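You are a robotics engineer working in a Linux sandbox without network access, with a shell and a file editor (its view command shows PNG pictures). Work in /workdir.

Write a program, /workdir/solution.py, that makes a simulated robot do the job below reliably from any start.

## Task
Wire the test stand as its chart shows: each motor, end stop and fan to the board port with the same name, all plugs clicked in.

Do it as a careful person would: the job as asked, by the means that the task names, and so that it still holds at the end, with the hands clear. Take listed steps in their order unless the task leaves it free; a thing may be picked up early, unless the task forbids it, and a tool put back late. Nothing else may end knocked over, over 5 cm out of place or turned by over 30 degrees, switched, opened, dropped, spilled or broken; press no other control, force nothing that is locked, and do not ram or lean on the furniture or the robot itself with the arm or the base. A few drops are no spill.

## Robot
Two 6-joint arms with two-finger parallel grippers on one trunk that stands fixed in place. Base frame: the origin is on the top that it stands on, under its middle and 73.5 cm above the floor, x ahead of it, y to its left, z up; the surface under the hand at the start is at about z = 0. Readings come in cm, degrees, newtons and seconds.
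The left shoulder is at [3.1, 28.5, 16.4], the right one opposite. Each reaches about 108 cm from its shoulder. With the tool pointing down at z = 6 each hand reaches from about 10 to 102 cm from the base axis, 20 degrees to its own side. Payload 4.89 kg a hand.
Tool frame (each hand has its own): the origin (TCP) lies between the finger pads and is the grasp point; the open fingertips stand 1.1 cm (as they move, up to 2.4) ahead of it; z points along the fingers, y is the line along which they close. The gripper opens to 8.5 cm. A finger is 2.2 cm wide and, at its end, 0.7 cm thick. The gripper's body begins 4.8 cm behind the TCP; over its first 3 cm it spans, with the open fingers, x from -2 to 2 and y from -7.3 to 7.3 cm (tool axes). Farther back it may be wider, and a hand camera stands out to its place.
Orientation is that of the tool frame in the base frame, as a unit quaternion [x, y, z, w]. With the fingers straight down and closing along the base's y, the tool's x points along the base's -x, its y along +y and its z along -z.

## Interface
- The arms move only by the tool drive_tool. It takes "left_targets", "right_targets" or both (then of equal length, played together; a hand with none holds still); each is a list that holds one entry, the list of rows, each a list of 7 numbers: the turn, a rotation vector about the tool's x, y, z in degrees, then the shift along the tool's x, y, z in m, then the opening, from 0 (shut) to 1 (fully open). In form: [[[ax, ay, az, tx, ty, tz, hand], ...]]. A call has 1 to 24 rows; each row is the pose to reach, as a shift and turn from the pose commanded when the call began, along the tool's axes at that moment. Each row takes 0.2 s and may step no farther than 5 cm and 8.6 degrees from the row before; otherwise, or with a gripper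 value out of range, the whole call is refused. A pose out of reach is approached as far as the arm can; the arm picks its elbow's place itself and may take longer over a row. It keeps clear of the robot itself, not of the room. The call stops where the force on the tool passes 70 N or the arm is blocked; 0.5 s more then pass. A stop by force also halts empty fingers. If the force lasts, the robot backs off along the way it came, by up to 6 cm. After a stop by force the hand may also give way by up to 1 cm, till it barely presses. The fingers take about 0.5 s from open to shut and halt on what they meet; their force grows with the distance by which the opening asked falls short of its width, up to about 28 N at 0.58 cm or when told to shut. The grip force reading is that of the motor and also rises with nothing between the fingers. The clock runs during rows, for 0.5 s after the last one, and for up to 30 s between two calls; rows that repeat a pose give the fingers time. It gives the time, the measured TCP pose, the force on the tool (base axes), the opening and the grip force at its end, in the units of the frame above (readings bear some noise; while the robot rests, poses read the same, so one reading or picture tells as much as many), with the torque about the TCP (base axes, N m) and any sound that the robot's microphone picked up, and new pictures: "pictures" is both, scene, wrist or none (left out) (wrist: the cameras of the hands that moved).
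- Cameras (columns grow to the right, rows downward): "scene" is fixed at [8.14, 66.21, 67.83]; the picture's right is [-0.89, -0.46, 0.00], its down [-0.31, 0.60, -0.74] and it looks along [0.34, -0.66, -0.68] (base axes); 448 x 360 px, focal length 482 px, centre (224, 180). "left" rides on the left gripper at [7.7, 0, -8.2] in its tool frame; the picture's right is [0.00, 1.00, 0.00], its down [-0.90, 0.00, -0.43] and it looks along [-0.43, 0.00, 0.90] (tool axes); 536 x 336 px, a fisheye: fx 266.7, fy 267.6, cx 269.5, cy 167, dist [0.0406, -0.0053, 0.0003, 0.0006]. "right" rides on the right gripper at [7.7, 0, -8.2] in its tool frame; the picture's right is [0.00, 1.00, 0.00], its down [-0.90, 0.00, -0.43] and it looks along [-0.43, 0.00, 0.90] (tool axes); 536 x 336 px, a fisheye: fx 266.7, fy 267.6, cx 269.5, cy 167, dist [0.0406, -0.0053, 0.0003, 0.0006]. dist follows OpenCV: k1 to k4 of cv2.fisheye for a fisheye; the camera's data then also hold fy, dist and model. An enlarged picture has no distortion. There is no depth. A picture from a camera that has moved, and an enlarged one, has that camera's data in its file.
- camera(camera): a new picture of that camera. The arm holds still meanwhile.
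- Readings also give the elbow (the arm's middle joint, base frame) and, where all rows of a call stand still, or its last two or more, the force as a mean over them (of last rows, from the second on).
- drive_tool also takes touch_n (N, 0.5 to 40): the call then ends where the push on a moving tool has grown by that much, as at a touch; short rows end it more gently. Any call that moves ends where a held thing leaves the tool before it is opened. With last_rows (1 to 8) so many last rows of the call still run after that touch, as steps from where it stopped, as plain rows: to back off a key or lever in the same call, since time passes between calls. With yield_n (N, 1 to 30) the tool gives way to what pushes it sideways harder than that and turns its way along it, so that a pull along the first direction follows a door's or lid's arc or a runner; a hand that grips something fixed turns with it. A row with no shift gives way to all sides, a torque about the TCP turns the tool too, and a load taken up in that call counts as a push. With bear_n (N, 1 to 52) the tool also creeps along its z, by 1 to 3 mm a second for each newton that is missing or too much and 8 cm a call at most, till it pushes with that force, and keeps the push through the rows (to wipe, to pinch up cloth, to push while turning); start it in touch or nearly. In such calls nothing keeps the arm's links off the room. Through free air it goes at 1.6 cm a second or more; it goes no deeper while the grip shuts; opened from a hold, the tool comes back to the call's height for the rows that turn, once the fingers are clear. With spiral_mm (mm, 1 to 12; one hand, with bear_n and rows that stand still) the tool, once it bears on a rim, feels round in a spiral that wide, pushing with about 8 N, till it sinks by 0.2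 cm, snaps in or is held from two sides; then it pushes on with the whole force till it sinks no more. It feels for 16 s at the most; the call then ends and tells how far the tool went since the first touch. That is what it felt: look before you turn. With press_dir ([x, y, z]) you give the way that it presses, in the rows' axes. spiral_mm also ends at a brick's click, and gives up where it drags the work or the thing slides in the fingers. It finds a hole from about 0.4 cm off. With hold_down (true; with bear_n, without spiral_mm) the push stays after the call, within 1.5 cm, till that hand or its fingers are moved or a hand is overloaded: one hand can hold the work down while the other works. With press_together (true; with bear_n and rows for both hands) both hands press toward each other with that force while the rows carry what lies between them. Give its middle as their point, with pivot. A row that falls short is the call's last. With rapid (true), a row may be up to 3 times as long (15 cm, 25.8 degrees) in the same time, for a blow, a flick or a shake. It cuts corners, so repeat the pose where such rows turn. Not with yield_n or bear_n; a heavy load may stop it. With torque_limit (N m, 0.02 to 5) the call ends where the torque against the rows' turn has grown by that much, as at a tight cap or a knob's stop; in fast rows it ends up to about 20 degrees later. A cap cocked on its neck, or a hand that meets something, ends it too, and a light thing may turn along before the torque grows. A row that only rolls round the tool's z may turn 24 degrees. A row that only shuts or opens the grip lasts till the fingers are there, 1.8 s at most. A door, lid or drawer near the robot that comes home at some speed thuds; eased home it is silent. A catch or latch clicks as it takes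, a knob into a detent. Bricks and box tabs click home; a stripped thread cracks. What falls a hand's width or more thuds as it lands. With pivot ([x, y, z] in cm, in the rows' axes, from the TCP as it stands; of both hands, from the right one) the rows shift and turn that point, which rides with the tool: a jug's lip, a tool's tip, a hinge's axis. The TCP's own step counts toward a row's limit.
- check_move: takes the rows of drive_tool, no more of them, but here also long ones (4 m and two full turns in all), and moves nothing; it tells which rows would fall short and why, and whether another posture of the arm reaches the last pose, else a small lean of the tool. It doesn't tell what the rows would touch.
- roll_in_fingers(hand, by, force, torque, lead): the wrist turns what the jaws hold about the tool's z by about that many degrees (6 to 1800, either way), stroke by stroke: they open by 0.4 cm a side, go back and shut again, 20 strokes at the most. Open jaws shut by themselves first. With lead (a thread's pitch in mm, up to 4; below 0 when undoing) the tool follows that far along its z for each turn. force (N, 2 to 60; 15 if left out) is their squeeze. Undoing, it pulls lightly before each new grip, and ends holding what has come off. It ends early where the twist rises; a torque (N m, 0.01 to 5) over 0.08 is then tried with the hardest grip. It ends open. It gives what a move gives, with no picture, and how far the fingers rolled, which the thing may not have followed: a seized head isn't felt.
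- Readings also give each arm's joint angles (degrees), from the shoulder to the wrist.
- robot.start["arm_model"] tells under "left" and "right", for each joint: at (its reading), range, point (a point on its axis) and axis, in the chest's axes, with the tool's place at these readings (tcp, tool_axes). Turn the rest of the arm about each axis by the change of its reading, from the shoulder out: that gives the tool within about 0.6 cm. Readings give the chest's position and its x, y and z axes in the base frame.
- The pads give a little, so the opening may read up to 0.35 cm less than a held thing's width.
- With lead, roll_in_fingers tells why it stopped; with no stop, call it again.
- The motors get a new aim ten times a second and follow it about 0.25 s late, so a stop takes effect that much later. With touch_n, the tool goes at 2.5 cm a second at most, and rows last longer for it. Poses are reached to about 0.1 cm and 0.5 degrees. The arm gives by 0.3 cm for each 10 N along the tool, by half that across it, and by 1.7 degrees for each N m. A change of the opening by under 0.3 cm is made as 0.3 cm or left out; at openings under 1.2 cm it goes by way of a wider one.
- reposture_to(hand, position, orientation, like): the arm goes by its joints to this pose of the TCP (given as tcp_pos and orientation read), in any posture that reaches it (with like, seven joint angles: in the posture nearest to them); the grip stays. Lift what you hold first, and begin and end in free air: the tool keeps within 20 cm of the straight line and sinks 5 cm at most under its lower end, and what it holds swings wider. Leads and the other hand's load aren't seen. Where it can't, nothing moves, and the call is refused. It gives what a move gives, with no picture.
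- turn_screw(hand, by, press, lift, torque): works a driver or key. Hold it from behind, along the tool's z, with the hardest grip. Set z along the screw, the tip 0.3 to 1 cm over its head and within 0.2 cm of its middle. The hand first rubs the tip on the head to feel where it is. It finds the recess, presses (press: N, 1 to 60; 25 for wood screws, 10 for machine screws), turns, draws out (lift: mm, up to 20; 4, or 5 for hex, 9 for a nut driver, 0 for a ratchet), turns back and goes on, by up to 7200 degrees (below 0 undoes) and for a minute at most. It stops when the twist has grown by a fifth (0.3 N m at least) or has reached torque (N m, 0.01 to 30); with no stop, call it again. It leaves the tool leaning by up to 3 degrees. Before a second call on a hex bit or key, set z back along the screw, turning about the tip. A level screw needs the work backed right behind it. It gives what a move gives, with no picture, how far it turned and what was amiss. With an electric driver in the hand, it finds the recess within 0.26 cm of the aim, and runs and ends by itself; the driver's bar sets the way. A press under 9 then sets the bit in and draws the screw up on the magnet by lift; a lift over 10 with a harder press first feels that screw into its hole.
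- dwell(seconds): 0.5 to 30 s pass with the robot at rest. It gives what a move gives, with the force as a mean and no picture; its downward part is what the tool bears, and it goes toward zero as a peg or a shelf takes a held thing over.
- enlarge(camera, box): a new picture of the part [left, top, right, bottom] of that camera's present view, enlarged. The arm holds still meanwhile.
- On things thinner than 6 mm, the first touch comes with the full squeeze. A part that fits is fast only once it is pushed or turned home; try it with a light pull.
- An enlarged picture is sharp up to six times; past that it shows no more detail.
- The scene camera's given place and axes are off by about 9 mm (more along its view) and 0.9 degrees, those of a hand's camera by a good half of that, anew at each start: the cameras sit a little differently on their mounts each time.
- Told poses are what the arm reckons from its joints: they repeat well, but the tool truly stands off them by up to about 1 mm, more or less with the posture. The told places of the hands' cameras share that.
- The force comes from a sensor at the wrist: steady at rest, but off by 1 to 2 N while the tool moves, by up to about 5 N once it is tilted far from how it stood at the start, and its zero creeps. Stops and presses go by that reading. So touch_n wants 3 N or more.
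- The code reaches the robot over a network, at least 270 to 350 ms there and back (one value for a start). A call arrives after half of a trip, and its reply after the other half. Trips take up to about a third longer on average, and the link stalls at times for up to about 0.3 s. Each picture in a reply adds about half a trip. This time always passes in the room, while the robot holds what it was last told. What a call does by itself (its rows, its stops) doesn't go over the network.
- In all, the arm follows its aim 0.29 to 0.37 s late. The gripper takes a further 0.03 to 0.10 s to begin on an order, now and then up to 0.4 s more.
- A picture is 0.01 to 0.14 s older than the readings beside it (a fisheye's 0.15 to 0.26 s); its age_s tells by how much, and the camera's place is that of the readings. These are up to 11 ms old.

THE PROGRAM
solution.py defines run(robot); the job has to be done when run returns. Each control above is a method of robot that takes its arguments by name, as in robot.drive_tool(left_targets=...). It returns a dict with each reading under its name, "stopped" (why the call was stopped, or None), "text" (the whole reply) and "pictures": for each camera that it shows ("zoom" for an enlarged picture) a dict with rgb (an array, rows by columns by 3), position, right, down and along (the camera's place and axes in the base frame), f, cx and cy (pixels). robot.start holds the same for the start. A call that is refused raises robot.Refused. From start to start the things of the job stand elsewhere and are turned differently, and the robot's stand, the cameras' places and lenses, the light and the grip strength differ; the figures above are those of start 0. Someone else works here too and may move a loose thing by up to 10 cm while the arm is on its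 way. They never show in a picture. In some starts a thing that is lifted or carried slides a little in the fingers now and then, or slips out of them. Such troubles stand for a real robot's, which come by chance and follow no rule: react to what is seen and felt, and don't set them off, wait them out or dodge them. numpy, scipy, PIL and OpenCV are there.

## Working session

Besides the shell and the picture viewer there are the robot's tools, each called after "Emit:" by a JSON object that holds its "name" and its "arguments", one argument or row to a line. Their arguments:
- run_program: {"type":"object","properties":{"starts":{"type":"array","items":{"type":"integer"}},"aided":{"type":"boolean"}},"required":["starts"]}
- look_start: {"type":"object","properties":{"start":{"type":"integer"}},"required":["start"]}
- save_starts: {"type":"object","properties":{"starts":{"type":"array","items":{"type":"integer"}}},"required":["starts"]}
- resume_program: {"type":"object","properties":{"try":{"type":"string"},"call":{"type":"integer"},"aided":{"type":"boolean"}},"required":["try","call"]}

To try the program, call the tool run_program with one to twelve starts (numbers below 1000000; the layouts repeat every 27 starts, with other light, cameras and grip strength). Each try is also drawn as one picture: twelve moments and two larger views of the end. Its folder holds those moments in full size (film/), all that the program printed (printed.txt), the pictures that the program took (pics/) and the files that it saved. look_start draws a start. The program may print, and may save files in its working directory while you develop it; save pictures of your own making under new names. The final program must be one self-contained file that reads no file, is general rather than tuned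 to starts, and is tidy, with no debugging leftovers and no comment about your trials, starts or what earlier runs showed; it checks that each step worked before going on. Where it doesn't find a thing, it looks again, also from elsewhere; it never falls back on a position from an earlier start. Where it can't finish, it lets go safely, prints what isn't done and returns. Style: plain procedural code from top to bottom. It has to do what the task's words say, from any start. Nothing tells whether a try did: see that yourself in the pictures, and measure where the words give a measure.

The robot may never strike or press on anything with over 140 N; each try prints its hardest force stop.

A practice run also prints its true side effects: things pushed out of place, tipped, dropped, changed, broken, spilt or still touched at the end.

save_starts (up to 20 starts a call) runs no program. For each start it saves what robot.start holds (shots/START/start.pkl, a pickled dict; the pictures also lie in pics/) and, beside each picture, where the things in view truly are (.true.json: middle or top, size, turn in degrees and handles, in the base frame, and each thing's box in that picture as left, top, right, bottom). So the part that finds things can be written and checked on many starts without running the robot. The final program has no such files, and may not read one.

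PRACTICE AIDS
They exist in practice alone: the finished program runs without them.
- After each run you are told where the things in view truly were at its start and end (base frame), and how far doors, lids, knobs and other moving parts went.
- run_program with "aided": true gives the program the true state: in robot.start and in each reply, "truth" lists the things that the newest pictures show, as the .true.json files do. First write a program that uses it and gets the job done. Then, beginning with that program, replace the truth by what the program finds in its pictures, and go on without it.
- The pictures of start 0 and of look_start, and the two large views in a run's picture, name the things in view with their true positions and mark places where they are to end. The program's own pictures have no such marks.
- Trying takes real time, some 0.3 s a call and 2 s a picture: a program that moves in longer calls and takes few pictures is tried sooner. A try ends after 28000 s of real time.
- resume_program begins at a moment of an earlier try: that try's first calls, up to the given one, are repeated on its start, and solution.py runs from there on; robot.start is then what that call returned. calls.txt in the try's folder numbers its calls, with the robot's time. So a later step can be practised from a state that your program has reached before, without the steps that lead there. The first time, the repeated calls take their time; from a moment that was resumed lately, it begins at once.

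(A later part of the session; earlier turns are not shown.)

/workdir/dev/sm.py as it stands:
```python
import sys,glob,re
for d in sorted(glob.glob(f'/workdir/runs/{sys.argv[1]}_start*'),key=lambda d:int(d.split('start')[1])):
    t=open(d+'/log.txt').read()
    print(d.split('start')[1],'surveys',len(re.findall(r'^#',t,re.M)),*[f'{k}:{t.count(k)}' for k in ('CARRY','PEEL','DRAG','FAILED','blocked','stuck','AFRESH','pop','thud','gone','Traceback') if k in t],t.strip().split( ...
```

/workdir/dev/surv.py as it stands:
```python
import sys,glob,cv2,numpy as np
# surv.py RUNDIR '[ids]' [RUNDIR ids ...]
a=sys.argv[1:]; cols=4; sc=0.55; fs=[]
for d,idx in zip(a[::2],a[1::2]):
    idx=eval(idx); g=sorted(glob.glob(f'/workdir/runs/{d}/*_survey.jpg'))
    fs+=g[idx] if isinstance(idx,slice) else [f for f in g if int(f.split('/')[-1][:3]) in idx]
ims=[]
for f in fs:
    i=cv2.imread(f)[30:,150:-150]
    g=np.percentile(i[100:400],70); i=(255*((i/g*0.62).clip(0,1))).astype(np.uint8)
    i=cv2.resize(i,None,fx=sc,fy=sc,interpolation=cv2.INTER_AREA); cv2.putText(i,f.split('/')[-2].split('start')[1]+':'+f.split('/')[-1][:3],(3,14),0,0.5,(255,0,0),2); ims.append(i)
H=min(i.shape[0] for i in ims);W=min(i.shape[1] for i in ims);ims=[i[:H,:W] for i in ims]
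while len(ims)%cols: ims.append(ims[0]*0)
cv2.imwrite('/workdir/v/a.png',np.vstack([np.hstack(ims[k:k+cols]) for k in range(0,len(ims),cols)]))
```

Emit:
{"name": "run_program", "arguments": {
  "starts": [56,83,77,104,78,69,66,97,55,60,67,79]
}}

```text
start 56: the program ran to its end; ended at 2198 s after 1168 calls; force stops 0; side effects: none; picture: runs/032_start56/film.png
truly, at the start (base frame, cm): red fan lead middle [23.4, 11.6, 0.2]; red lead plug middle [33.0, 12.4, 0.6], turned -97.0 degrees; red lead plug middle [32.5, 8.6, 0.6], turned -97.0 degrees; yellow end stop lead middle [21.8, -15.9, 0.2]; yellow lead plug middle [30.8, -19.1, 0.6], turned -121.0 degrees; yellow lead plug middle [28.8, -22.4, 0.6], turned -121.0 degrees; black motor lead middle [28.6, 0.8, 0.2]; black lead plug middle [37.9, 3.1, 0.6], turned -87.0 degrees; black lead plug middle [38.1, -0.7, 0.6], turned -87.0 degrees; black motor lead middle [24.7, 23.3, 0.3]; black lead plug middle [32.2, 29.5, 0.6], turned -61.0 degrees; black lead plug middle [33.8, 26.0, 0.6], turned -60.0 degrees; black motor lead middle [20.9, -6.6, 0.2]; black lead plug middle [29.7, -2.6, 0.6], turned -77.0 degrees; black lead plug middle [30.5, -6.3, 0.6], turned -77.0 degrees; black motor lead middle [24.5, -31.2, 0.2]
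truly, at the end (base frame, cm): red fan lead middle [34.6, 18.8, 1.5]; red lead plug middle [42.6, 28.4, 3.0], turned -89.0 degrees; red lead plug middle [42.6, 9.2, 3.0], turned -91.0 degrees; yellow end stop lead middle [34.3, -18.8, 1.6]; yellow lead plug middle [42.6, -10.0, 3.0], turned -89.0 degrees; yellow lead plug middle [42.6, -27.8, 3.0], turned -91.0 degrees; black motor lead middle [34.0, 7.0, 1.4]; black lead plug middle [42.6, 14.4, 3.0], turned -90.0 degrees; black lead plug middle [42.6, -0.4, 3.0], turned -91.0 degrees; black motor lead middle [34.1, 11.1, 1.7]; black lead plug middle [42.6, 19.2, 3.0], turned -90.0 degrees; black lead plug middle [42.6, 2.8, 3.0], turned -91.0 degrees; black motor lead middle [34.0, -11.1, 1.5]; black lead plug middle [42.6, -3.6, 3.0], turned -89.0 degrees; black lead plug middle [42.6, -18.4, 3.0], turned -91.0 degrees; black motor lead middle [34.1, -15.0, 1.6]

start 83: the program ran to its end; ended at 1754 s after 953 calls; force stops 0; side effects: none; picture: runs/032_start83/film.png
truly, at the start (base frame, cm): red fan lead middle [23.4, 11.6, 0.2]; red lead plug middle [33.0, 12.4, 0.6], turned -97.0 degrees; red lead plug middle [32.5, 8.6, 0.6], turned -97.0 degrees; yellow end stop lead middle [21.8, -15.9, 0.2]; yellow lead plug middle [30.8, -19.1, 0.6], turned -121.0 degrees; yellow lead plug middle [28.8, -22.4, 0.6], turned -121.0 degrees; black motor lead middle [28.6, 0.8, 0.2]; black lead plug middle [37.9, 3.1, 0.6], turned -87.0 degrees; black lead plug middle [38.1, -0.7, 0.6], turned -87.0 degrees; black motor lead middle [24.7, 23.3, 0.3]; black lead plug middle [32.2, 29.5, 0.6], turned -61.0 degrees; black lead plug middle [33.8, 26.0, 0.6], turned -60.0 degrees; black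 motor lead middle [20.9, -6.6, 0.2]; black lead plug middle [29.7, -2.6, 0.6], turned -77.0 degrees; black lead plug middle [30.5, -6.3, 0.6], turned -77.0 degrees; black motor lead middle [24.5, -31.2, 0.2]
truly, at the end (base frame, cm): red fan lead middle [34.6, 18.8, 1.7]; red lead plug middle [42.6, 28.4, 3.0], turned -89.0 degrees; red lead plug middle [42.6, 9.2, 3.0], turned -90.0 degrees; yellow end stop lead middle [34.4, -18.8, 1.6]; yellow lead plug middle [42.6, -10.0, 3.0], turned -90.0 degrees; yellow lead plug middle [42.6, -27.8, 3.0], turned -90.0 degrees; black motor lead middle [34.0, 7.0, 1.4]; black lead plug middle [42.6, 14.4, 3.0], turned -88.0 degrees; black lead plug middle [42.6, -0.4, 3.0], turned -91.0 degrees; black motor lead middle [34.1, 11.1, 1.9]; black lead plug middle [42.5, 2.8, 3.0], turned 89.0 degrees; black lead plug middle [42.6, 19.2, 3.0], turned 90.0 degrees; black motor lead middle [34.0, -11.1, 1.5]; black lead plug middle [42.6, -3.6, 3.0], turned -90.0 degrees; black lead plug middle [42.6, -18.4, 3.0], turned -90.0 degrees; black motor lead middle [34.1, -15.0, 1.7]

start 77: the program ran to its end; ended at 1478 s after 752 calls; force stops 0; side effects: none; picture: runs/032_start77/film.png
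truly, at the start (base frame, cm): red fan lead middle [25.1, -0.6, 0.2]; red lead plug middle [34.7, 0.7, 0.6], turned -94.0 degrees; red lead plug middle [34.4, -3.1, 0.6], turned -94.0 degrees; yellow end stop lead middle [19.9, -29.3, 0.4]; yellow lead plug middle [30.1, -31.2, 0.6], turned -109.0 degrees; yellow lead plug middle [27.0, -34.7, 0.6], turned -109.0 degrees; black motor lead middle [21.2, -8.6, 0.2]; black lead plug middle [30.6, -6.8, 0.6], turned -91.0 degrees; black lead plug middle [30.6, -10.6, 0.6], turned -91.0 degrees; black motor lead middle [29.6, 21.6, 0.2]; black lead plug middle [39.1, 20.1, 0.6], turned -111.0 degrees; black lead plug middle [37.7, 16.5, 0.6], turned -111.0 degrees; black motor lead middle [29.2, -18.5, 0.2]; black lead plug middle [37.6, -17.5, 0.6], turned -71.0 degrees; black lead plug middle [38.8, -21.0, 0.6], turned -71.0 degrees; black motor lead middle [24.9, -41.1, 0.2]
truly, at the end (base frame, cm): red fan lead middle [34.5, 8.8, 1.8]; red lead plug middle [42.6, 18.4, 3.0], turned -90.0 degrees; red lead plug middle [42.6, -0.8, 3.0], turned -91.0 degrees; yellow end stop lead middle [34.4, -28.8, 1.6]; yellow lead plug middle [42.7, -20.0, 3.0], turned -90.0 degrees; yellow lead plug middle [42.7, -37.8, 3.0], turned -90.0 degrees; black motor lead middle [33.9, -3.0, 1.5]; black lead plug middle [42.5, 4.4, 3.0], turned -87.0 degrees; black lead plug middle [42.6, -10.3, 3.0], turned -91.0 degrees; black motor lead middle [34.2, 1.6, 1.5]; black lead plug middle [42.6, 9.2, 3.0], turned -90.0 degrees; black lead plug middle [42.6, -7.2, 3.0], turned -90.0 degrees; black motor lead middle [34.3, -20.0, 1.4]; black lead plug middle [42.6, -13.6, 3.0], turned -89.0 degrees; black lead plug middle [42.7,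 -28.4, 3.0], turned -90.0 degrees; black motor lead middle [34.1, -25.0, 1.6]

start 104: the program ran to its end; ended at 1693 s after 946 calls; force stops 0; side effects: none; picture: runs/032_start104/film.png
truly, at the start (base frame, cm): red fan lead middle [25.1, -0.6, 0.2]; red lead plug middle [34.7, 0.7, 0.6], turned -94.0 degrees; red lead plug middle [34.4, -3.1, 0.6], turned -94.0 degrees; yellow end stop lead middle [19.9, -29.3, 0.4]; yellow lead plug middle [30.1, -31.2, 0.6], turned -109.0 degrees; yellow lead plug middle [27.0, -34.7, 0.6], turned -109.0 degrees; black motor lead middle [21.2, -8.6, 0.2]; black lead plug middle [30.6, -6.8, 0.6], turned -91.0 degrees; black lead plug middle [30.6, -10.6, 0.6], turned -91.0 degrees; black motor lead middle [29.6, 21.6, 0.2]; black lead plug middle [39.1, 20.1, 0.6], turned -111.0 degrees; black lead plug middle [37.7, 16.5, 0.6], turned -111.0 degrees; black motor lead middle [29.2, -18.5, 0.2]; black lead plug middle [37.6, -17.5, 0.6], turned -71.0 degrees; black lead plug middle [38.8, -21.0, 0.6], turned -71.0 degrees; black motor lead middle [24.9, -41.1, 0.2]
truly, at the end (base frame, cm): red fan lead middle [34.5, 8.7, 1.7]; red lead plug middle [42.6, 18.4, 3.0], turned -90.0 degrees; red lead plug middle [42.5, -0.8, 3.0], turned -90.0 degrees; yellow end stop lead middle [34.4, -28.8, 1.5]; yellow lead plug middle [42.6, -20.0, 3.0], turned -89.0 degrees; yellow lead plug middle [42.7, -37.8, 3.0], turned -90.0 degrees; black motor lead middle [34.0, -3.0, 1.4]; black lead plug middle [42.6, 4.4, 3.0], turned -89.0 degrees; black lead plug middle [42.6, -10.4, 3.0], turned -90.0 degrees; black motor lead middle [34.2, 0.7, 1.7]; black lead plug middle [42.6, 9.2, 3.0], turned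 -89.0 degrees; black lead plug middle [42.6, -7.2, 3.0], turned -91.0 degrees; black motor lead middle [34.3, -20.0, 1.4]; black lead plug middle [42.7, -13.6, 3.0], turned -90.0 degrees; black lead plug middle [42.7, -28.4, 3.0], turned -90.0 degrees; black motor lead middle [34.2, -25.0, 1.6]

start 78: the program ran to its end; ended at 1657 s after 810 calls; force stops 0; side effects: none; picture: runs/032_start78/film.png
truly, at the start (base frame, cm): red fan lead middle [18.4, 10.6, 0.3]; red lead plug middle [27.6, 8.9, 0.6], turned -110.0 degrees; red lead plug middle [27.0, 6.6, 0.6], turned -105.0 degrees; yellow end stop lead middle [19.1, -25.1, 0.4]; yellow lead plug middle [26.2, -19.1, 0.6], turned -65.0 degrees; yellow lead plug middle [28.3, -21.9, 0.6], turned -62.0 degrees; black motor lead middle [24.1, 4.1, 0.2]; black lead plug middle [33.8, 4.9, 0.6], turned -103.0 degrees; black lead plug middle [33.0, 1.2, 0.6], turned -103.0 degrees; black motor lead middle [24.6, 32.0, 0.2]; black lead plug middle [34.2, 31.5, 0.6], turned -105.0 degrees; black lead plug middle [33.2, 27.8, 0.6], turned -105.0 degrees; black motor lead middle [29.5, -8.1, 0.2]; black lead plug middle [38.9, -7.5, 0.6], turned -92.0 degrees; black lead plug middle [38.7, -11.3, 0.6], turned -92.0 degrees; black motor lead middle [23.3, -28.3, 0.2]
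truly, at the end (base frame, cm): red fan lead middle [34.5, 18.9, 2.2]; red lead plug middle [42.6, 9.2, 3.0], turned 89.0 degrees; red lead plug middle [42.6, 28.4, 3.0], turned 90.0 degrees; yellow end stop lead middle [34.4, -18.8, 1.6]; yellow lead plug middle [42.6, -10.0, 3.0], turned -89.0 degrees; yellow lead plug middle [42.6, -27.8, 3.0], turned -90.0 degrees; black motor lead middle [34.0, 6.6, 1.4]; black lead plug middle [42.6, 14.4, 3.0], turned -90.0 degrees; black lead plug middle [42.6, -0.4, 3.0], turned -90.0 degrees; black motor lead middle [34.1, 11.0, 1.6]; black lead plug middle [42.6, 19.2, 3.0], turned -90.0 degrees; black lead plug middle [42.6, 2.8, 3.0], turned -91.0 degrees; black motor lead middle [34.0, -10.7, 1.5]; black lead plug middle [42.6, -3.6, 3.0], turned -89.0 degrees; black lead plug middle [42.6, -18.4, 3.0], turned -91.0 degrees; black motor lead middle [34.1, -15.0, 1.6]

start 69: the program ran to its end; ended at 1375 s after 686 calls; force stops 0; side effects: none; picture: runs/032_start69/film.png
truly, at the start (base frame, cm): red fan lead middle [19.8, 10.7, 0.2]; red lead plug middle [29.5, 10.4, 0.6], turned -100.0 degrees; red lead plug middle [28.6, 7.3, 0.6], turned -102.0 degrees; yellow end stop lead middle [29.6, -27.0, 0.4]; yellow lead plug middle [38.0, -22.2, 0.6], turned -72.0 degrees; yellow lead plug middle [38.9, -25.7, 0.6], turned -69.0 degrees; black motor lead middle [29.4, 5.3, 0.2]; black lead plug middle [39.0, 7.8, 0.6], turned -108.0 degrees; black lead plug middle [37.8, 4.2, 0.6], turned -108.0 degrees; black motor lead middle [24.9, 26.3, 0.2]; black lead plug middle [34.4, 27.1, 0.6], turned -96.0 degrees; black lead plug middle [34.0, 23.3, 0.6], turned -96.0 degrees; black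 motor lead middle [29.5, -5.5, 0.2]; black lead plug middle [38.8, -8.0, 0.6], turned -116.0 degrees; black lead plug middle [37.1, -11.4, 0.6], turned -116.0 degrees; black motor lead middle [25.3, -32.5, 0.3]
truly, at the end (base frame, cm): red fan lead middle [34.4, 18.8, 1.8]; red lead plug middle [42.5, 28.4, 3.0], turned -90.0 degrees; red lead plug middle [42.5, 9.2, 3.0], turned -90.0 degrees; yellow end stop lead middle [34.4, -19.3, 1.5]; yellow lead plug middle [42.6, -10.0, 3.0], turned -89.0 degrees; yellow lead plug middle [42.6, -27.8, 3.0], turned -90.0 degrees; black motor lead middle [34.3, 5.9, 1.5]; black lead plug middle [42.6, 14.4, 3.0], turned -89.0 degrees; black lead plug middle [42.6, -0.4, 3.0], turned -90.0 degrees; black motor lead middle [34.1, 10.9, 1.7]; black lead plug middle [42.6, 19.2, 3.0], turned -90.0 degrees; black lead plug middle [42.6, 2.8, 3.0], turned -91.0 degrees; black motor lead middle [34.0, -11.0, 1.4]; black lead plug middle [42.6, -3.6, 3.0], turned -90.0 degrees; black lead plug middle [42.6, -18.4, 3.0], turned -91.0 degrees; black motor lead middle [34.1, -15.1, 1.6]

start 66: the program ran to its end; ended at 1454 s after 750 calls; force stops 0; side effects: none; picture: runs/032_start66/film.png
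truly, at the start (base frame, cm): red fan lead middle [26.8, 20.1, 0.2]; red lead plug middle [36.4, 21.4, 0.6], turned -94.0 degrees; red lead plug middle [36.1, 17.6, 0.6], turned -94.0 degrees; yellow end stop lead middle [29.6, -8.2, 0.3]; yellow lead plug middle [39.0, -10.2, 0.6], turned -113.0 degrees; yellow lead plug middle [37.4, -13.6, 0.6], turned -113.0 degrees; black motor lead middle [20.5, 12.6, 0.2]; black lead plug middle [30.1, 13.8, 0.6], turned -94.0 degrees; black lead plug middle [29.8, 10.0, 0.6], turned -94.0 degrees; black motor lead middle [27.0, 34.8, 0.4]; black lead plug middle [34.2, 40.9, 0.6], turned -67.0 degrees; black lead plug middle [36.5, 37.0, 0.6], turned -65.0 degrees; black motor lead middle [29.9, 6.2, 0.2]; black lead plug middle [37.1, 12.6, 0.6], turned -62.0 degrees; black lead plug middle [38.9, 9.3, 0.6], turned -62.0 degrees; black motor lead middle [24.9, -26.6, 0.2]
truly, at the end (base frame, cm): red fan lead middle [34.6, 28.8, 1.7]; red lead plug middle [42.6, 38.4, 3.0], turned -89.0 degrees; red lead plug middle [42.6, 19.2, 3.0], turned -90.0 degrees; yellow end stop lead middle [34.4, -8.8, 1.6]; yellow lead plug middle [42.6, 0.0, 3.0], turned -89.0 degrees; yellow lead plug middle [42.6, -17.8, 3.0], turned -90.0 degrees; black motor lead middle [34.0, 17.0, 1.4]; black lead plug middle [42.6, 24.4, 3.0], turned -90.0 degrees; black lead plug middle [42.6, 9.6, 3.0], turned -91.0 degrees; black motor lead middle [34.1, 20.9, 1.6]; black lead plug middle [42.6, 29.2, 3.0], turned -90.0 degrees; black lead plug middle [42.6, 12.8, 3.0], turned -91.0 degrees; black motor lead middle [33.9, -1.1, 1.4]; black lead plug middle [42.6, 6.4, 3.0], turned -89.0 degrees; black lead plug middle [42.5, -8.3, 3.0],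 turned -94.0 degrees; black motor lead middle [34.1, -5.0, 1.6]

start 97: the program ran to its end; ended at 2515 s after 1363 calls; force stops 0; side effects: none; picture: runs/032_start97/film.png
truly, at the start (base frame, cm): red fan lead middle [29.1, 6.2, 0.4]; red lead plug middle [36.8, 11.8, 0.6], turned -71.0 degrees; red lead plug middle [38.7, 8.0, 0.6], turned -65.0 degrees; yellow end stop lead middle [18.9, -24.3, 0.2]; yellow lead plug middle [26.7, -18.8, 0.6], turned -66.0 degrees; yellow lead plug middle [28.3, -22.3, 0.6], turned -66.0 degrees; black motor lead middle [27.0, 4.6, 0.3]; black lead plug middle [36.5, 4.2, 0.6], turned -107.0 degrees; black lead plug middle [35.6, 0.2, 0.6], turned -103.0 degrees; black motor lead middle [19.3, 23.3, 0.2]; black lead plug middle [27.8, 27.6, 0.6], turned -75.0 degrees; black lead plug middle [28.9, 23.9, 0.6], turned -75.0 degrees; black motor lead middle [21.5, -6.3, 0.2]; black lead plug middle [31.1, -5.6, 0.6], turned -97.0 degrees; black lead plug middle [30.6, -9.4, 0.6], turned -97.0 degrees; black motor lead middle [24.4, -32.6, 0.2]
truly, at the end (base frame, cm): red fan lead middle [36.5, 18.3, 2.5]; red lead plug middle [42.6, 28.4, 3.1], turned 91.0 degrees; red lead plug middle [42.6, 9.2, 3.0], turned 89.0 degrees; yellow end stop lead middle [34.4, -18.7, 1.6]; yellow lead plug middle [42.6, -10.0, 3.0], turned -90.0 degrees; yellow lead plug middle [42.6, -27.8, 3.0], turned -91.0 degrees; black motor lead middle [34.0, 6.9, 1.4]; black lead plug middle [42.6, 14.4, 3.0], turned -89.0 degrees; black lead plug middle [42.6, -0.4, 3.0], turned -91.0 degrees; black motor lead middle [34.1, 11.0, 1.6]; black lead plug middle [42.6, 19.2, 3.0], turned -89.0 degrees; black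 lead plug middle [42.6, 2.9, 3.0], turned -91.0 degrees; black motor lead middle [33.9, -11.1, 1.5]; black lead plug middle [42.6, -3.6, 3.0], turned -90.0 degrees; black lead plug middle [42.5, -18.4, 3.0], turned -91.0 degrees; black motor lead middle [34.1, -14.9, 1.6]

start 55: the program ran to its end; ended at 1457 s after 760 calls; force stops 0; side effects: none; picture: runs/032_start55/film.png
truly, at the start (base frame, cm): red fan lead middle [20.9, 10.3, 0.4]; red lead plug middle [30.3, 12.7, 0.6], turned -85.0 degrees; red lead plug middle [30.4, 8.9, 0.6], turned -86.0 degrees; yellow end stop lead middle [20.0, -26.3, 0.3]; yellow lead plug middle [28.1, -21.8, 0.6], turned -75.0 degrees; yellow lead plug middle [29.8, -25.2, 0.6], turned -75.0 degrees; black motor lead middle [25.0, 4.8, 0.3]; black lead plug middle [34.3, 3.4, 0.6], turned -109.0 degrees; black lead plug middle [33.4, -0.1, 0.6], turned -109.0 degrees; black motor lead middle [28.1, 30.2, 0.2]; black lead plug middle [37.4, 32.8, 0.6], turned -86.0 degrees; black lead plug middle [37.7, 29.0, 0.6], turned -86.0 degrees; black motor lead middle [28.0, -3.2, 0.2]; black lead plug middle [37.5, -4.4, 0.6], turned -108.0 degrees; black lead plug middle [36.3, -8.0, 0.6], turned -108.0 degrees; black motor lead middle [13.0, -24.5, 0.2]
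truly, at the end (base frame, cm): red fan lead middle [34.5, 19.0, 1.8]; red lead plug middle [42.6, 28.4, 3.0], turned -90.0 degrees; red lead plug middle [42.6, 9.2, 3.0], turned -90.0 degrees; yellow end stop lead middle [34.3, -18.9, 1.6]; yellow lead plug middle [42.6, -10.0, 3.0], turned -89.0 degrees; yellow lead plug middle [42.6, -27.8, 3.0], turned -90.0 degrees; black motor lead middle [34.0, 7.1, 1.4]; black lead plug middle [42.6, 14.4, 3.0], turned -90.0 degrees; black lead plug middle [42.6, -0.4, 3.0], turned -91.0 degrees; black motor lead middle [34.1, 11.0, 1.6]; black lead plug middle [42.6, 19.2, 3.0], turned -89.0 degrees; black lead plug middle [42.5, 2.8, 3.0], turned -91.0 degrees; black motor lead middle [33.9, -11.1, 1.5]; black lead plug middle [42.6, -3.6, 3.0], turned -89.0 degrees; black lead plug middle [42.6, -18.4, 3.0], turned -91.0 degrees; black motor lead middle [34.1, -15.0, 1.6]

start 60: the program ran to its end; ended at 1669 s after 854 calls; force stops 0; side effects: none; picture: runs/032_start60/film.png
truly, at the start (base frame, cm): red fan lead middle [30.0, 14.1, 0.2]; red lead plug middle [39.5, 15.4, 0.6], turned -94.0 degrees; red lead plug middle [39.3, 11.6, 0.6], turned -93.0 degrees; yellow end stop lead middle [25.1, -17.6, 0.4]; yellow lead plug middle [33.9, -21.9, 0.6], turned -128.0 degrees; yellow lead plug middle [31.2, -24.8, 0.6], turned -123.0 degrees; black motor lead middle [24.8, -0.5, 0.4]; black lead plug middle [33.6, 4.2, 0.6], turned -70.0 degrees; black lead plug middle [33.9, 0.6, 0.6], turned -72.0 degrees; black motor lead middle [21.1, 26.4, 0.2]; black lead plug middle [30.7, 25.5, 0.6], turned -106.0 degrees; black lead plug middle [29.6, 21.9, 0.6], turned -106.0 degrees;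 black motor lead middle [25.7, -5.9, 0.3]; black lead plug middle [35.0, -4.9, 0.6], turned -96.0 degrees; black lead plug middle [35.1, -8.7, 0.6], turned -96.0 degrees; black motor lead middle [25.7, -32.3, 0.2]
truly, at the end (base frame, cm): red fan lead middle [34.5, 18.7, 1.8]; red lead plug middle [42.5, 28.4, 3.0], turned -90.0 degrees; red lead plug middle [42.6, 9.2, 3.0], turned -90.0 degrees; yellow end stop lead middle [34.6, -17.9, 1.5]; yellow lead plug middle [42.6, -10.1, 3.0], turned -87.0 degrees; yellow lead plug middle [42.6, -27.7, 3.0], turned -94.0 degrees; black motor lead middle [34.0, 6.8, 1.4]; black lead plug middle [42.6, 14.4, 3.0], turned -89.0 degrees; black lead plug middle [42.6, -0.3, 3.0], turned -93.0 degrees; black motor lead middle [34.1, 10.9, 1.6]; black lead plug middle [42.6, 19.2, 3.0], turned -90.0 degrees; black lead plug middle [42.6, 2.8, 3.0], turned -91.0 degrees; black motor lead middle [33.9, -11.1, 1.5]; black lead plug middle [42.6, -3.6, 3.0], turned -89.0 degrees; black lead plug middle [42.6, -18.4, 3.0], turned -92.0 degrees; black motor lead middle [34.2, -15.7, 1.5]

start 67: the program ran to its end; ended at 1592 s after 847 calls; force stops 0; side effects: none; picture: runs/032_start67/film.png
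truly, at the start (base frame, cm): red fan lead middle [21.2, 7.0, 0.3]; red lead plug middle [30.8, 7.8, 0.6], turned -96.0 degrees; red lead plug middle [30.3, 3.9, 0.6], turned -95.0 degrees; yellow end stop lead middle [22.7, -24.3, 0.2]; yellow lead plug middle [32.2, -22.6, 0.6], turned -91.0 degrees; yellow lead plug middle [32.1, -26.4, 0.6], turned -91.0 degrees; black motor lead middle [27.1, 2.1, 0.4]; black lead plug middle [36.7, 0.0, 0.6], turned -123.0 degrees; black lead plug middle [34.6, -3.3, 0.6], turned -123.0 degrees; black motor lead middle [29.7, 23.7, 0.2]; black lead plug middle [39.1, 25.6, 0.6], turned -90.0 degrees; black lead plug middle [39.1, 21.8, 0.6], turned -90.0 degrees; black motor lead middle [29.7, -10.7, 0.2]; black lead plug middle [38.8, -8.1, 0.6], turned -84.0 degrees; black lead plug middle [39.2, -11.9, 0.6], turned -84.0 degrees; black motor lead middle [24.4, -37.5, 0.2]
truly, at the end (base frame, cm): red fan lead middle [34.5, 13.8, 1.7]; red lead plug middle [42.6, 23.4, 3.0], turned -89.0 degrees; red lead plug middle [42.6, 4.2, 3.0], turned -91.0 degrees; yellow end stop lead middle [34.3, -23.8, 1.6]; yellow lead plug middle [42.6, -15.0, 3.0], turned -89.0 degrees; yellow lead plug middle [42.5, -32.8, 3.0], turned -91.0 degrees; black motor lead middle [34.0, 1.4, 1.4]; black lead plug middle [42.6, 9.4, 3.0], turned -90.0 degrees; black lead plug middle [42.6, -5.4, 3.0], turned -91.0 degrees; black motor lead middle [34.2, 5.9, 1.6]; black lead plug middle [42.6, 14.2, 3.0], turned -90.0 degrees; black lead plug middle [42.6, -2.2, 3.0], turned -90.0 degrees; black motor lead middle [33.9, -16.1, 1.5]; black lead plug middle [42.6, -8.6, 3.0], turned -89.0 degrees; black lead plug middle [42.6, -23.4, 3.0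], turned -91.0 degrees; black motor lead middle [34.1, -20.0, 1.6]

start 79: the program ran to its end; ended at 1289 s after 683 calls; force stops 0; side effects: none; picture: runs/032_start79/film.png
truly, at the start (base frame, cm): red fan lead middle [30.0, 10.1, 0.2]; red lead plug middle [39.6, 10.9, 0.6], turned -96.0 degrees; red lead plug middle [39.1, 7.1, 0.6], turned -96.0 degrees; yellow end stop lead middle [19.4, -14.6, 0.3]; yellow lead plug middle [28.0, -18.8, 0.6], turned -128.0 degrees; yellow lead plug middle [25.7, -21.9, 0.6], turned -127.0 degrees; black motor lead middle [26.2, -1.4, 0.2]; black lead plug middle [34.8, 3.3, 0.6], turned -69.0 degrees; black lead plug middle [35.2, 0.6, 0.6], turned -65.0 degrees; black motor lead middle [20.4, 26.5, 0.2]; black lead plug middle [30.0, 26.1, 0.6], turned -103.0 degrees; black lead plug middle [29.1, 22.4, 0.6], turned -103.0 degrees; black motor lead middle [25.2, -5.9, 0.4]; black lead plug middle [34.7, -4.0, 0.6], turned -90.0 degrees; black lead plug middle [34.7, -7.9, 0.6], turned -90.0 degrees; black motor lead middle [26.0, -35.9, 0.2]
truly, at the end (base frame, cm): red fan lead middle [34.5, 18.8, 1.7]; red lead plug middle [42.5, 28.4, 2.9], turned -90.0 degrees; red lead plug middle [42.6, 9.2, 3.0], turned -90.0 degrees; yellow end stop lead middle [34.7, -19.2, 1.5]; yellow lead plug middle [42.6, -10.0, 3.0], turned -91.0 degrees; yellow lead plug middle [42.6, -27.8, 3.0], turned -91.0 degrees; black motor lead middle [34.0, 7.0, 1.4]; black lead plug middle [42.6, 14.4, 3.0], turned -89.0 degrees; black lead plug middle [42.6, -0.4, 3.0], turned -91.0 degrees; black motor lead middle [34.2, 10.9, 1.6]; black lead plug middle [42.6, 19.2, 3.0], turned -90.0 degrees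; black lead plug middle [42.6, 2.8, 3.0], turned -90.0 degrees; black motor lead middle [34.0, -11.2, 1.4]; black lead plug middle [42.6, -3.6, 3.0], turned -88.0 degrees; black lead plug middle [42.6, -18.4, 3.0], turned -90.0 degrees; black motor lead middle [34.2, -15.0, 1.6]
```

```bash
cd /workdir; python3 dev/sm.py 032; for s in 56 83 97; do echo == $s; python3 dev/lg.py 032_start$s | cut -c1-170 | grep -v -E '^#[0-9]+ (P[bry] \[[^]]*\] [-0-9.]+ [0-9.]+:[0-9]+!|CARRY [^X]*)$'; done
```

```text
55 surveys 27 CARRY:4 PEEL:1 DRAG:7 All leads are wired and clicke
56 surveys 47 CARRY:7 PEEL:6 DRAG:15 FAILED:10 AFRESH:1 pop:1 gone:1 All leads are wired and clicke
60 surveys 34 CARRY:4 PEEL:2 DRAG:14 FAILED:1 All leads are wired and clicke
66 surveys 27 CARRY:4 PEEL:1 DRAG:6 FAILED:1 All leads are wired and clicke
67 surveys 32 CARRY:6 DRAG:10 All leads are wired and clicke
69 surveys 26 CARRY:3 PEEL:2 DRAG:7 All leads are wired and clicke
77 surveys 28 CARRY:3 PEEL:1 DRAG:9 All leads are wired and clicke
78 surveys 30 CARRY:6 PEEL:2 DRAG:8 All leads are wired and clicke
79 surveys 23 CARRY:2 PEEL:2 DRAG:5 All leads are wired and clicke
83 surveys 36 CARRY:3 PEEL:6 DRAG:9 FAILED:8 All leads are wired and clicke
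97 surveys 61 CARRY:7 PEEL:2 DRAG:12 FAILED:24 All leads are wired and clicke
104 surveys 46 CARRY:3 PEEL:1 DRAG:9 FAILED:5 blocked:2 All leads are wired and clicke
== 56
#11 PEEL [-18 20 46] [-14 12 36] Py [-15 20 -32] 8.0 0.82:11!
#14 j8.0 2.0:[-16 20 75]>25.8 D [-17 16 75] [-11 15 75]
#26 D [-29 14 -9] [-35 20 -9]
#27 j4.8 0.0:[-11 29 52]>4.8 PEEL [-14 29 46] [-15 8 36] Pb [-11 29 52] 4.8 touch@-11.9,27.9,3.2 w1.19 XX
#29 j4.8 0.0:[-9 27 38]>4.8 PEEL [-12 27 46] [-15 8 36] Pb [-9 27 38] 4.8 touch@-9.8,26.4,3.3 w0.0 XX
#31 j4.8 0.6:[-9 27 38]>4.8 Pb [-9 27 38] 4.8 w1.19 XX
#33 j4.8 1.2:[-9 27 38]>4.8 PEEL [-12 27 46] [-15 8 36] Pb [-9 27 38] 4.8 w1.19 XX
#35 j4.8 3.8:[-9 27 38]>4.8 D [-11 30 14] [-11 36 14] touch@-10.7,30.2,3.8 w0.0 XX
#36 j4.8 1.8:[-9 27 38]>4.8 PEEL [-12 27 46] [-15 9 36] Pb [-9 27 38] 4.8 w1.19 XX
#38 j4.8 4.4:[-9 27 38]>4.8 D [-16 25 48] [-25 14 48] w0.21
#39 j4.8 2.0:[-28 12 65]>4.8 PEEL [-20 12 46] [-14 8 36] Pb [-28 12 65] 4.8 gone XX
#40 j4.8 0.0:[-19 19 45]>4.8 Pb [-19 19 45] 4.8 touch@-19.6,18.1,3.8 w0.0 XX
#42 j4.8 2.6:[-19 19 46]>4.8 Pb [-19 19 46] 4.8 touch@-19.5,18.1,3.8 w0.0 XX
#47 j11.2 8.0:[-24 16 -122]>11.2 D [-24 16 58] [-18 10 128] w1.4 touch@-23.7,15.5,4.7 touch@-24.5,16.1,3.2 XX
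#48 j11.2 10.6:[-24 16 -118]>11.2 D [-20 25 74] [-16 32 109]
#49 j11.2 2.0:[-18 23 -114]>11.2 D [-16 28 78] [-12 31 113]
#50 j11.2 2.0:[-10 26 -84]>11.2 D [-14 27 5] [-24 30 5] w0.21
#51 j11.2 2.0:[-10 26 -78]>11.2 D [-11 29 -73] [-8 34 -73]
#52 AFRESH red 30.4 [-8 22 46 -14 21 36] heard pop 1.00:16! afresh True
#54 j11.2 2.0:[-19 23 -98]>11.2 D [-19 26 82] [-16 31 82] w0.21
#58 j4.8 1.2:[-17 34 74]>21.2 D [-17 23 16] [-39 20 16]
#59 j4.8 2.0:[-31 22 12]>4.8 D [-38 20 12] [-30 17 12]
#68 j-1.6 2.0:[-11 -5 0]>-16.4 D [-16 -3 -5] [-20 0 -5]
#87 j-11.2 2.0:[-26 -21 -12]>-30.4 D [-30 -18 -23] [-32 -14 -23]
#91 j-11.2 8.0:[-24 -16 114]>-11.2 D [-24 -16 -66] [-18 -15 -136]
All leads are wired and clicked in.
== 83
#11 PEEL [-18 20 46] [-14 12 36] Py [-15 20 -30] 8.0 0.84:13!
#14 j8.0 2.0:[-16 20 74]>25.8 D [-17 16 75] [-11 15 75]
#18 D [-29 14 -7] [-35 21 -7]
#19 j4.8 0.0:[-9 27 38]>4.8 PEEL [-12 27 46] [-15 8 36] Pb [-9 27 38] 4.8 touch@-9.9,26.5,3.3 w0.0 XX
#21 j4.8 2.6:[-9 27 38]>4.8 D [-12 25 38] [-9 30 38] w0.2
#22 j4.8 1.2:[-8 34 55]>21.2 PEEL [-11 30 46] [-14 13 36] Pb [-8 34 55] 21.2 touch@-9.2,32.5,3.2 w0.0 XX
#24 j4.8 1.2:[-9 33 56]>21.2 PEEL [-12 30 46] [-14 13 36] Pb [-9 33 56] 21.2 w1.21 XX
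#26 j4.8 2.0:[-6 32 44]>4.8 Pb [-6 32 44] 4.8 w1.21 XX
#28 j4.8 2.6:[-6 32 44]>4.8 D [-12 29 54] [-22 19 54] w0.16
#29 j4.8 0.0:[-17 22 48]>4.8 PEEL [-20 22 46] [-14 10 36] Pb [-17 22 48] 4.8 touch@-17.3,21.5,3.3 w0.0 XX
#31 j4.8 2.0:[-19 24 58]>21.2 Pb [-19 24 58] 21.2 w1.21 XX
#33 j4.8 2.6:[-17 22 48]>4.8 Pb [-17 22 48] 4.8 w1.21 XX
#35 j4.8 1.2:[-16 22 48]>4.8 Pb [-16 22 48] 4.8 w1.21 XX
#37 D [-17 22 46] [-8 33 46] w1.21
#41 j11.2 8.0:[-24 17 -120]>11.2 D [-24 17 60] [-20 14 130]
#45 PEEL [-15 30 46] [-14 13 36] Pb [-12 35 95] 4.8 0.86:9!
#53 j-1.6 2.0:[-12 -5 -2]>-16.4 D [-16 -3 -6] [-21 0 -6]
#72 j-11.2 2.0:[-27 -21 -12]>-30.4 D [-31 -18 -22] [-33 -13 -22]
#76 j-11.2 8.0:[-24 -16 112]>-11.2 D [-24 -16 -68] [-18 -15 -138]
All leads are wired and clicked in.
== 97
#3 D [-7 14 18] [-28 12 18]
#4 PEEL [-10 6 46] [-14 9 36] Pb [-7 6 -18] 16.4 0.81:11!
#12 j8.0 1.2:[-15 21 -2]>25.8 D [-18 13 -21] [-23 16 -21]
#21 j4.8 2.0:[-10 33 -3]>4.8 D [-14 33 5] [-19 30 5]
#28 j11.2 3.2:[-13 15 28]>30.4 D [-17 11 76] [-28 2 76]
#29 j11.2 1.2:[-24 7 25]>30.4 D [-15 4 45] [-21 -2 45]
#32 j11.2 2.0:[-22 15 -8]>30.4 D [-29 12 52] [-35 10 52]
#33 j11.2 2.0:[-29 14 -14]>30.4 D [-33 14 33] [-34 18 33]
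#34 j11.2 0.0:[-30 22 38]>30.4 Pr [-30 22 38] 30.4 w1.21 XX
#36 j11.2 0.0:[-30 12 0]>11.2 Pr [-30 12 0] 11.2 w1.21 XX
#38 j11.2 0.6:[-30 22 34]>30.4 Pr [-30 22 34] 30.4 w1.21 XX
#40 j11.2 0.6:[-30 12 -2]>11.2 Pr [-30 12 -2] 11.2 w1.21 XX
#42 j11.2 1.2:[-31 22 35]>30.4 Pr [-31 22 35] 30.4 w1.21 XX
#44 j11.2 1.2:[-30 12 -8]>11.2 Pr [-30 12 -8] 11.2 w1.21 XX
#46 j11.2 1.8:[-31 22 35]>30.4 Pr [-31 22 35] 30.4 w1.21 XX
#48 j11.2 1.8:[-30 12 -2]>11.2 Pr [-30 12 -2] 11.2 w1.21 XX
#50 j11.2 2.4:[-31 22 35]>30.4 Pr [-31 22 35] 30.4 w1.21 XX
#52 j11.2 2.4:[-30 11 -2]>11.2 Pr [-30 11 -2] 11.2 w1.21 XX
#54 j11.2 3.0:[-31 22 36]>30.4 Pr [-31 22 36] 30.4 w1.21 XX
#56 j11.2 3.0:[-30 11 -3]>11.2 Pr [-30 11 -3] 11.2 w1.21 XX
#58 j11.2 3.6:[-31 22 34]>30.4 Pr [-31 22 34] 30.4 w1.24 XX
#60 j11.2 3.6:[-30 11 -3]>11.2 Pr [-30 11 -3] 11.2 w1.21 XX
#62
#63
#68 j-1.6 2.0:[-25 -9 2]>-16.4 D [-29 -9 4] [-33 -12 4]
#72 j-1.6 2.0:[-22 -18 -85]>-16.4 D [-22 -15 83] [-19 -10 83]
#84 j-4.8 2.0:[-8 -30 -2]>-4.8 D [-12 -30 -4] [-16 -27 -4]
#91 j-11.2 2.0:[-20 -11 20]>-30.4 D [-23 -12 20] [-26 -17 20]
#98 j11.2 0.0:[-30 21 36]>30.4 Pr [-30 21 36] 30.4 w1.21 XX
#100 j11.2 0.0:[-30 11 -4]>11.2 Pr [-30 11 -4] 11.2 w1.21 XX
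#102 j11.2 0.6:[-30 21 38]>30.4 Pr [-30 21 38] 30.4 w1.21 XX
#104 j11.2 1.2:[-31 22 40]>30.4 Pr [-31 22 40] 30.4 w1.21 XX
#106 j11.2 0.6:[-30 11 -4]>11.2 Pr [-30 11 -4] 11.2 w1.21 XX
#108 j11.2 1.2:[-30 11 -2]>11.2 Pr [-30 11 -2] 11.2 w1.21 XX
#110 j11.2 1.8:[-30 11 -5]>11.2 Pr [-30 11 -5] 11.2 w1.21 XX
#112 j11.2 1.8:[-31 22 38]>30.4 Pr [-31 22 38] 30.4 w1.21 XX
#114 j11.2 2.4:[-31 22 38]>30.4 Pr [-31 22 38] 30.4 w1.21 XX
#116 j11.2 2.4:[-30 11 -10]>11.2 Pr [-30 11 -10] 11.2 w1.21 XX
#118 j11.2 3.0:[-31 22 38]>30.4 D [-35 19 33] [-34 14 33] w0.2
#119 PEEL [-20 10 46] [-14 21 36] Pr [-29 10 18] 11.2 0.87:13!
All leads are wired and clicked in.
```

```bash
cd /workdir; python3 dev/surv.py 032_start97 '[3,4,7,12,13,28,29,32,33,34,118,119]' 032_start83 '[14,15,18,19]' 032_start56 '[14,18,20,27]'; python3 dev/lg.py 032_start56 15 26 | cut -c1-150;  python3 dev/lg.py 032_start104 | cut -c1-170 | grep -v -E '^#[0-9]+ (P[bry] \[[^]]*\] [-0-9.]+ [0-9.]+:[0-9]+!|CARRY [^X]*)$'
```

```text
#15 Py [-10 18 60] 25.8 0.76:12!
#18 CARRY r [-23 13 -1] [-25 20 0]
#20 CARRY r [-25 20 -2] [-24 12 0]
#22 CARRY r [-23 13 -1] [-25 20 0]
#24 CARRY r [-25 20 -2] [-24 12 0]
#26 D [-29 14 -9] [-35 20 -9]
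#18 j4.8 2.0:[-9 24 50]>21.2 D [-12 17 61] [-9 20 61]
#19 j4.8 2.0:[-6 26 52]>21.2 D [-9 20 56] [-12 19 56]
#20 j4.8 0.0:[-9 24 32]>21.2 Pb [-9 24 32] 21.2 w1.4 h22 -0.23,-0.09,0.34 p-3 q0.71 h23 0.00,-0.12,0.46 p-23 q0.66 touch@-13.0,24.1,5.9 touch@-13.1,24.1,5.2 XX
#27 j11.2 2.0:[-25 25 0]>11.2 D [-30 25 8] [-35 22 8]
#31 Pr [-19 29 100] 30.4 0.88:12! short@-3.5,-19.7,16.0
#36 D [-16 -9 12] [-22 -7 12]
#37 D [-17 -13 22] [-23 -10 22]
#38 j-1.6 2.0:[-9 -5 -5]>-16.4 D [-19 -2 -18] [-23 -5 -18]
#41 j-1.6 2.0:[-7 -8 -12]>-16.4 D [-11 -7 -38] [-17 -5 -38]
#48 PEEL [-17 -15 46] [-3 -15 36] Py [-14 -19 -18] -8.0 0.78:13!
#57 j-4.8 0.0:[-11 -24 -65]>-21.2 Pb [-11 -24 -65] -21.2 short@-7.3,-25.9,20.3 w1.4 h59 0.00,0.18,0.10 p4 q0.86 port 0.09,0.09 q0.96 blocked -0.03:0 0.11:3 0.19:7 0.21:15
#61 j-11.2 1.2:[-23 -7 82]>-11.2 D [-17 -17 -157] [-26 -20 -157]
#62 j-11.2 0.0:[-21 -18 12]>-30.4 Pr [-21 -18 12] -30.4 w1.4 short@-20.3,-21.7,6.1 short@-20.4,-21.7,5.4 XX
#64 j-11.2 0.0:[-19 -22 0]>-30.4 Pr [-19 -22 0] -30.4 w1.4 short@-19.4,-24.0,6.2 short@-19.6,-24.0,5.5 short@-19.6,-24.0,5.5 short@-19.6,-24.0,5.5 short@-19.6,-24.0,5.5 s
#66 short@-19.6,-24.0,5.5
#67 short@-19.6,-24.0,5.5
#68 short@-19.6,-24.0,5.5
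#69 short@-19.6,-24.0,5.5
#70 short@-19.6,-24.0,5.5
#71 short@-19.6,-24.0,5.5 short@-19.6,-24.0,5.5 short@-66.2,-54.9,45.0 short@-55.3,-46.8,43.2
#72 short@-54.4,-46.5,43.1
#73 short@-53.9,-46.1,43.0
#74 short@-53.7,-46.0,43.0
#75 short@-52.7,-45.6,42.9
#76 short@-51.8,-45.1,42.7
#77 short@-50.9,-44.7,42.6
#78 short@-50.0,-44.5,42.6 short@-42.7,44.5,29.6
#82 j-11.2 8.0:[-18 -25 -95]>-30.4 D [-17 -19 92] [-17 -13 92] w0.2
#83 j-11.2 0.0:[-17 -19 -100]>-30.4 Pr [-17 -19 -100] -30.4 short@-11.9,-16.4,31.6 short@-12.0,-16.4,31.5 w0.0 short@-12.5,-16.3,35.6 short@-12.8,-16.6,35.4 short@-12.8,-
#85 j-11.2 0.6:[-17 -19 -98]>-30.4 Pr [-17 -19 -98] -30.4 short@-12.1,-16.4,31.5 short@-12.2,-16.4,31.2 w0.0 short@-12.5,-16.4,35.7 XX short@-15.0,-16.3,36.1
#87 j-11.2 1.2:[-17 -19 -100]>-30.4 Pr [-17 -19 -100] -30.4  stopped in row 3 (right hand): the arm was blocked (fo@-14.1,-18.0,33.8 w1.4 h89 0.00,0.21,0.16 p3 q0.85 port
All leads are wired and clicked in.
```

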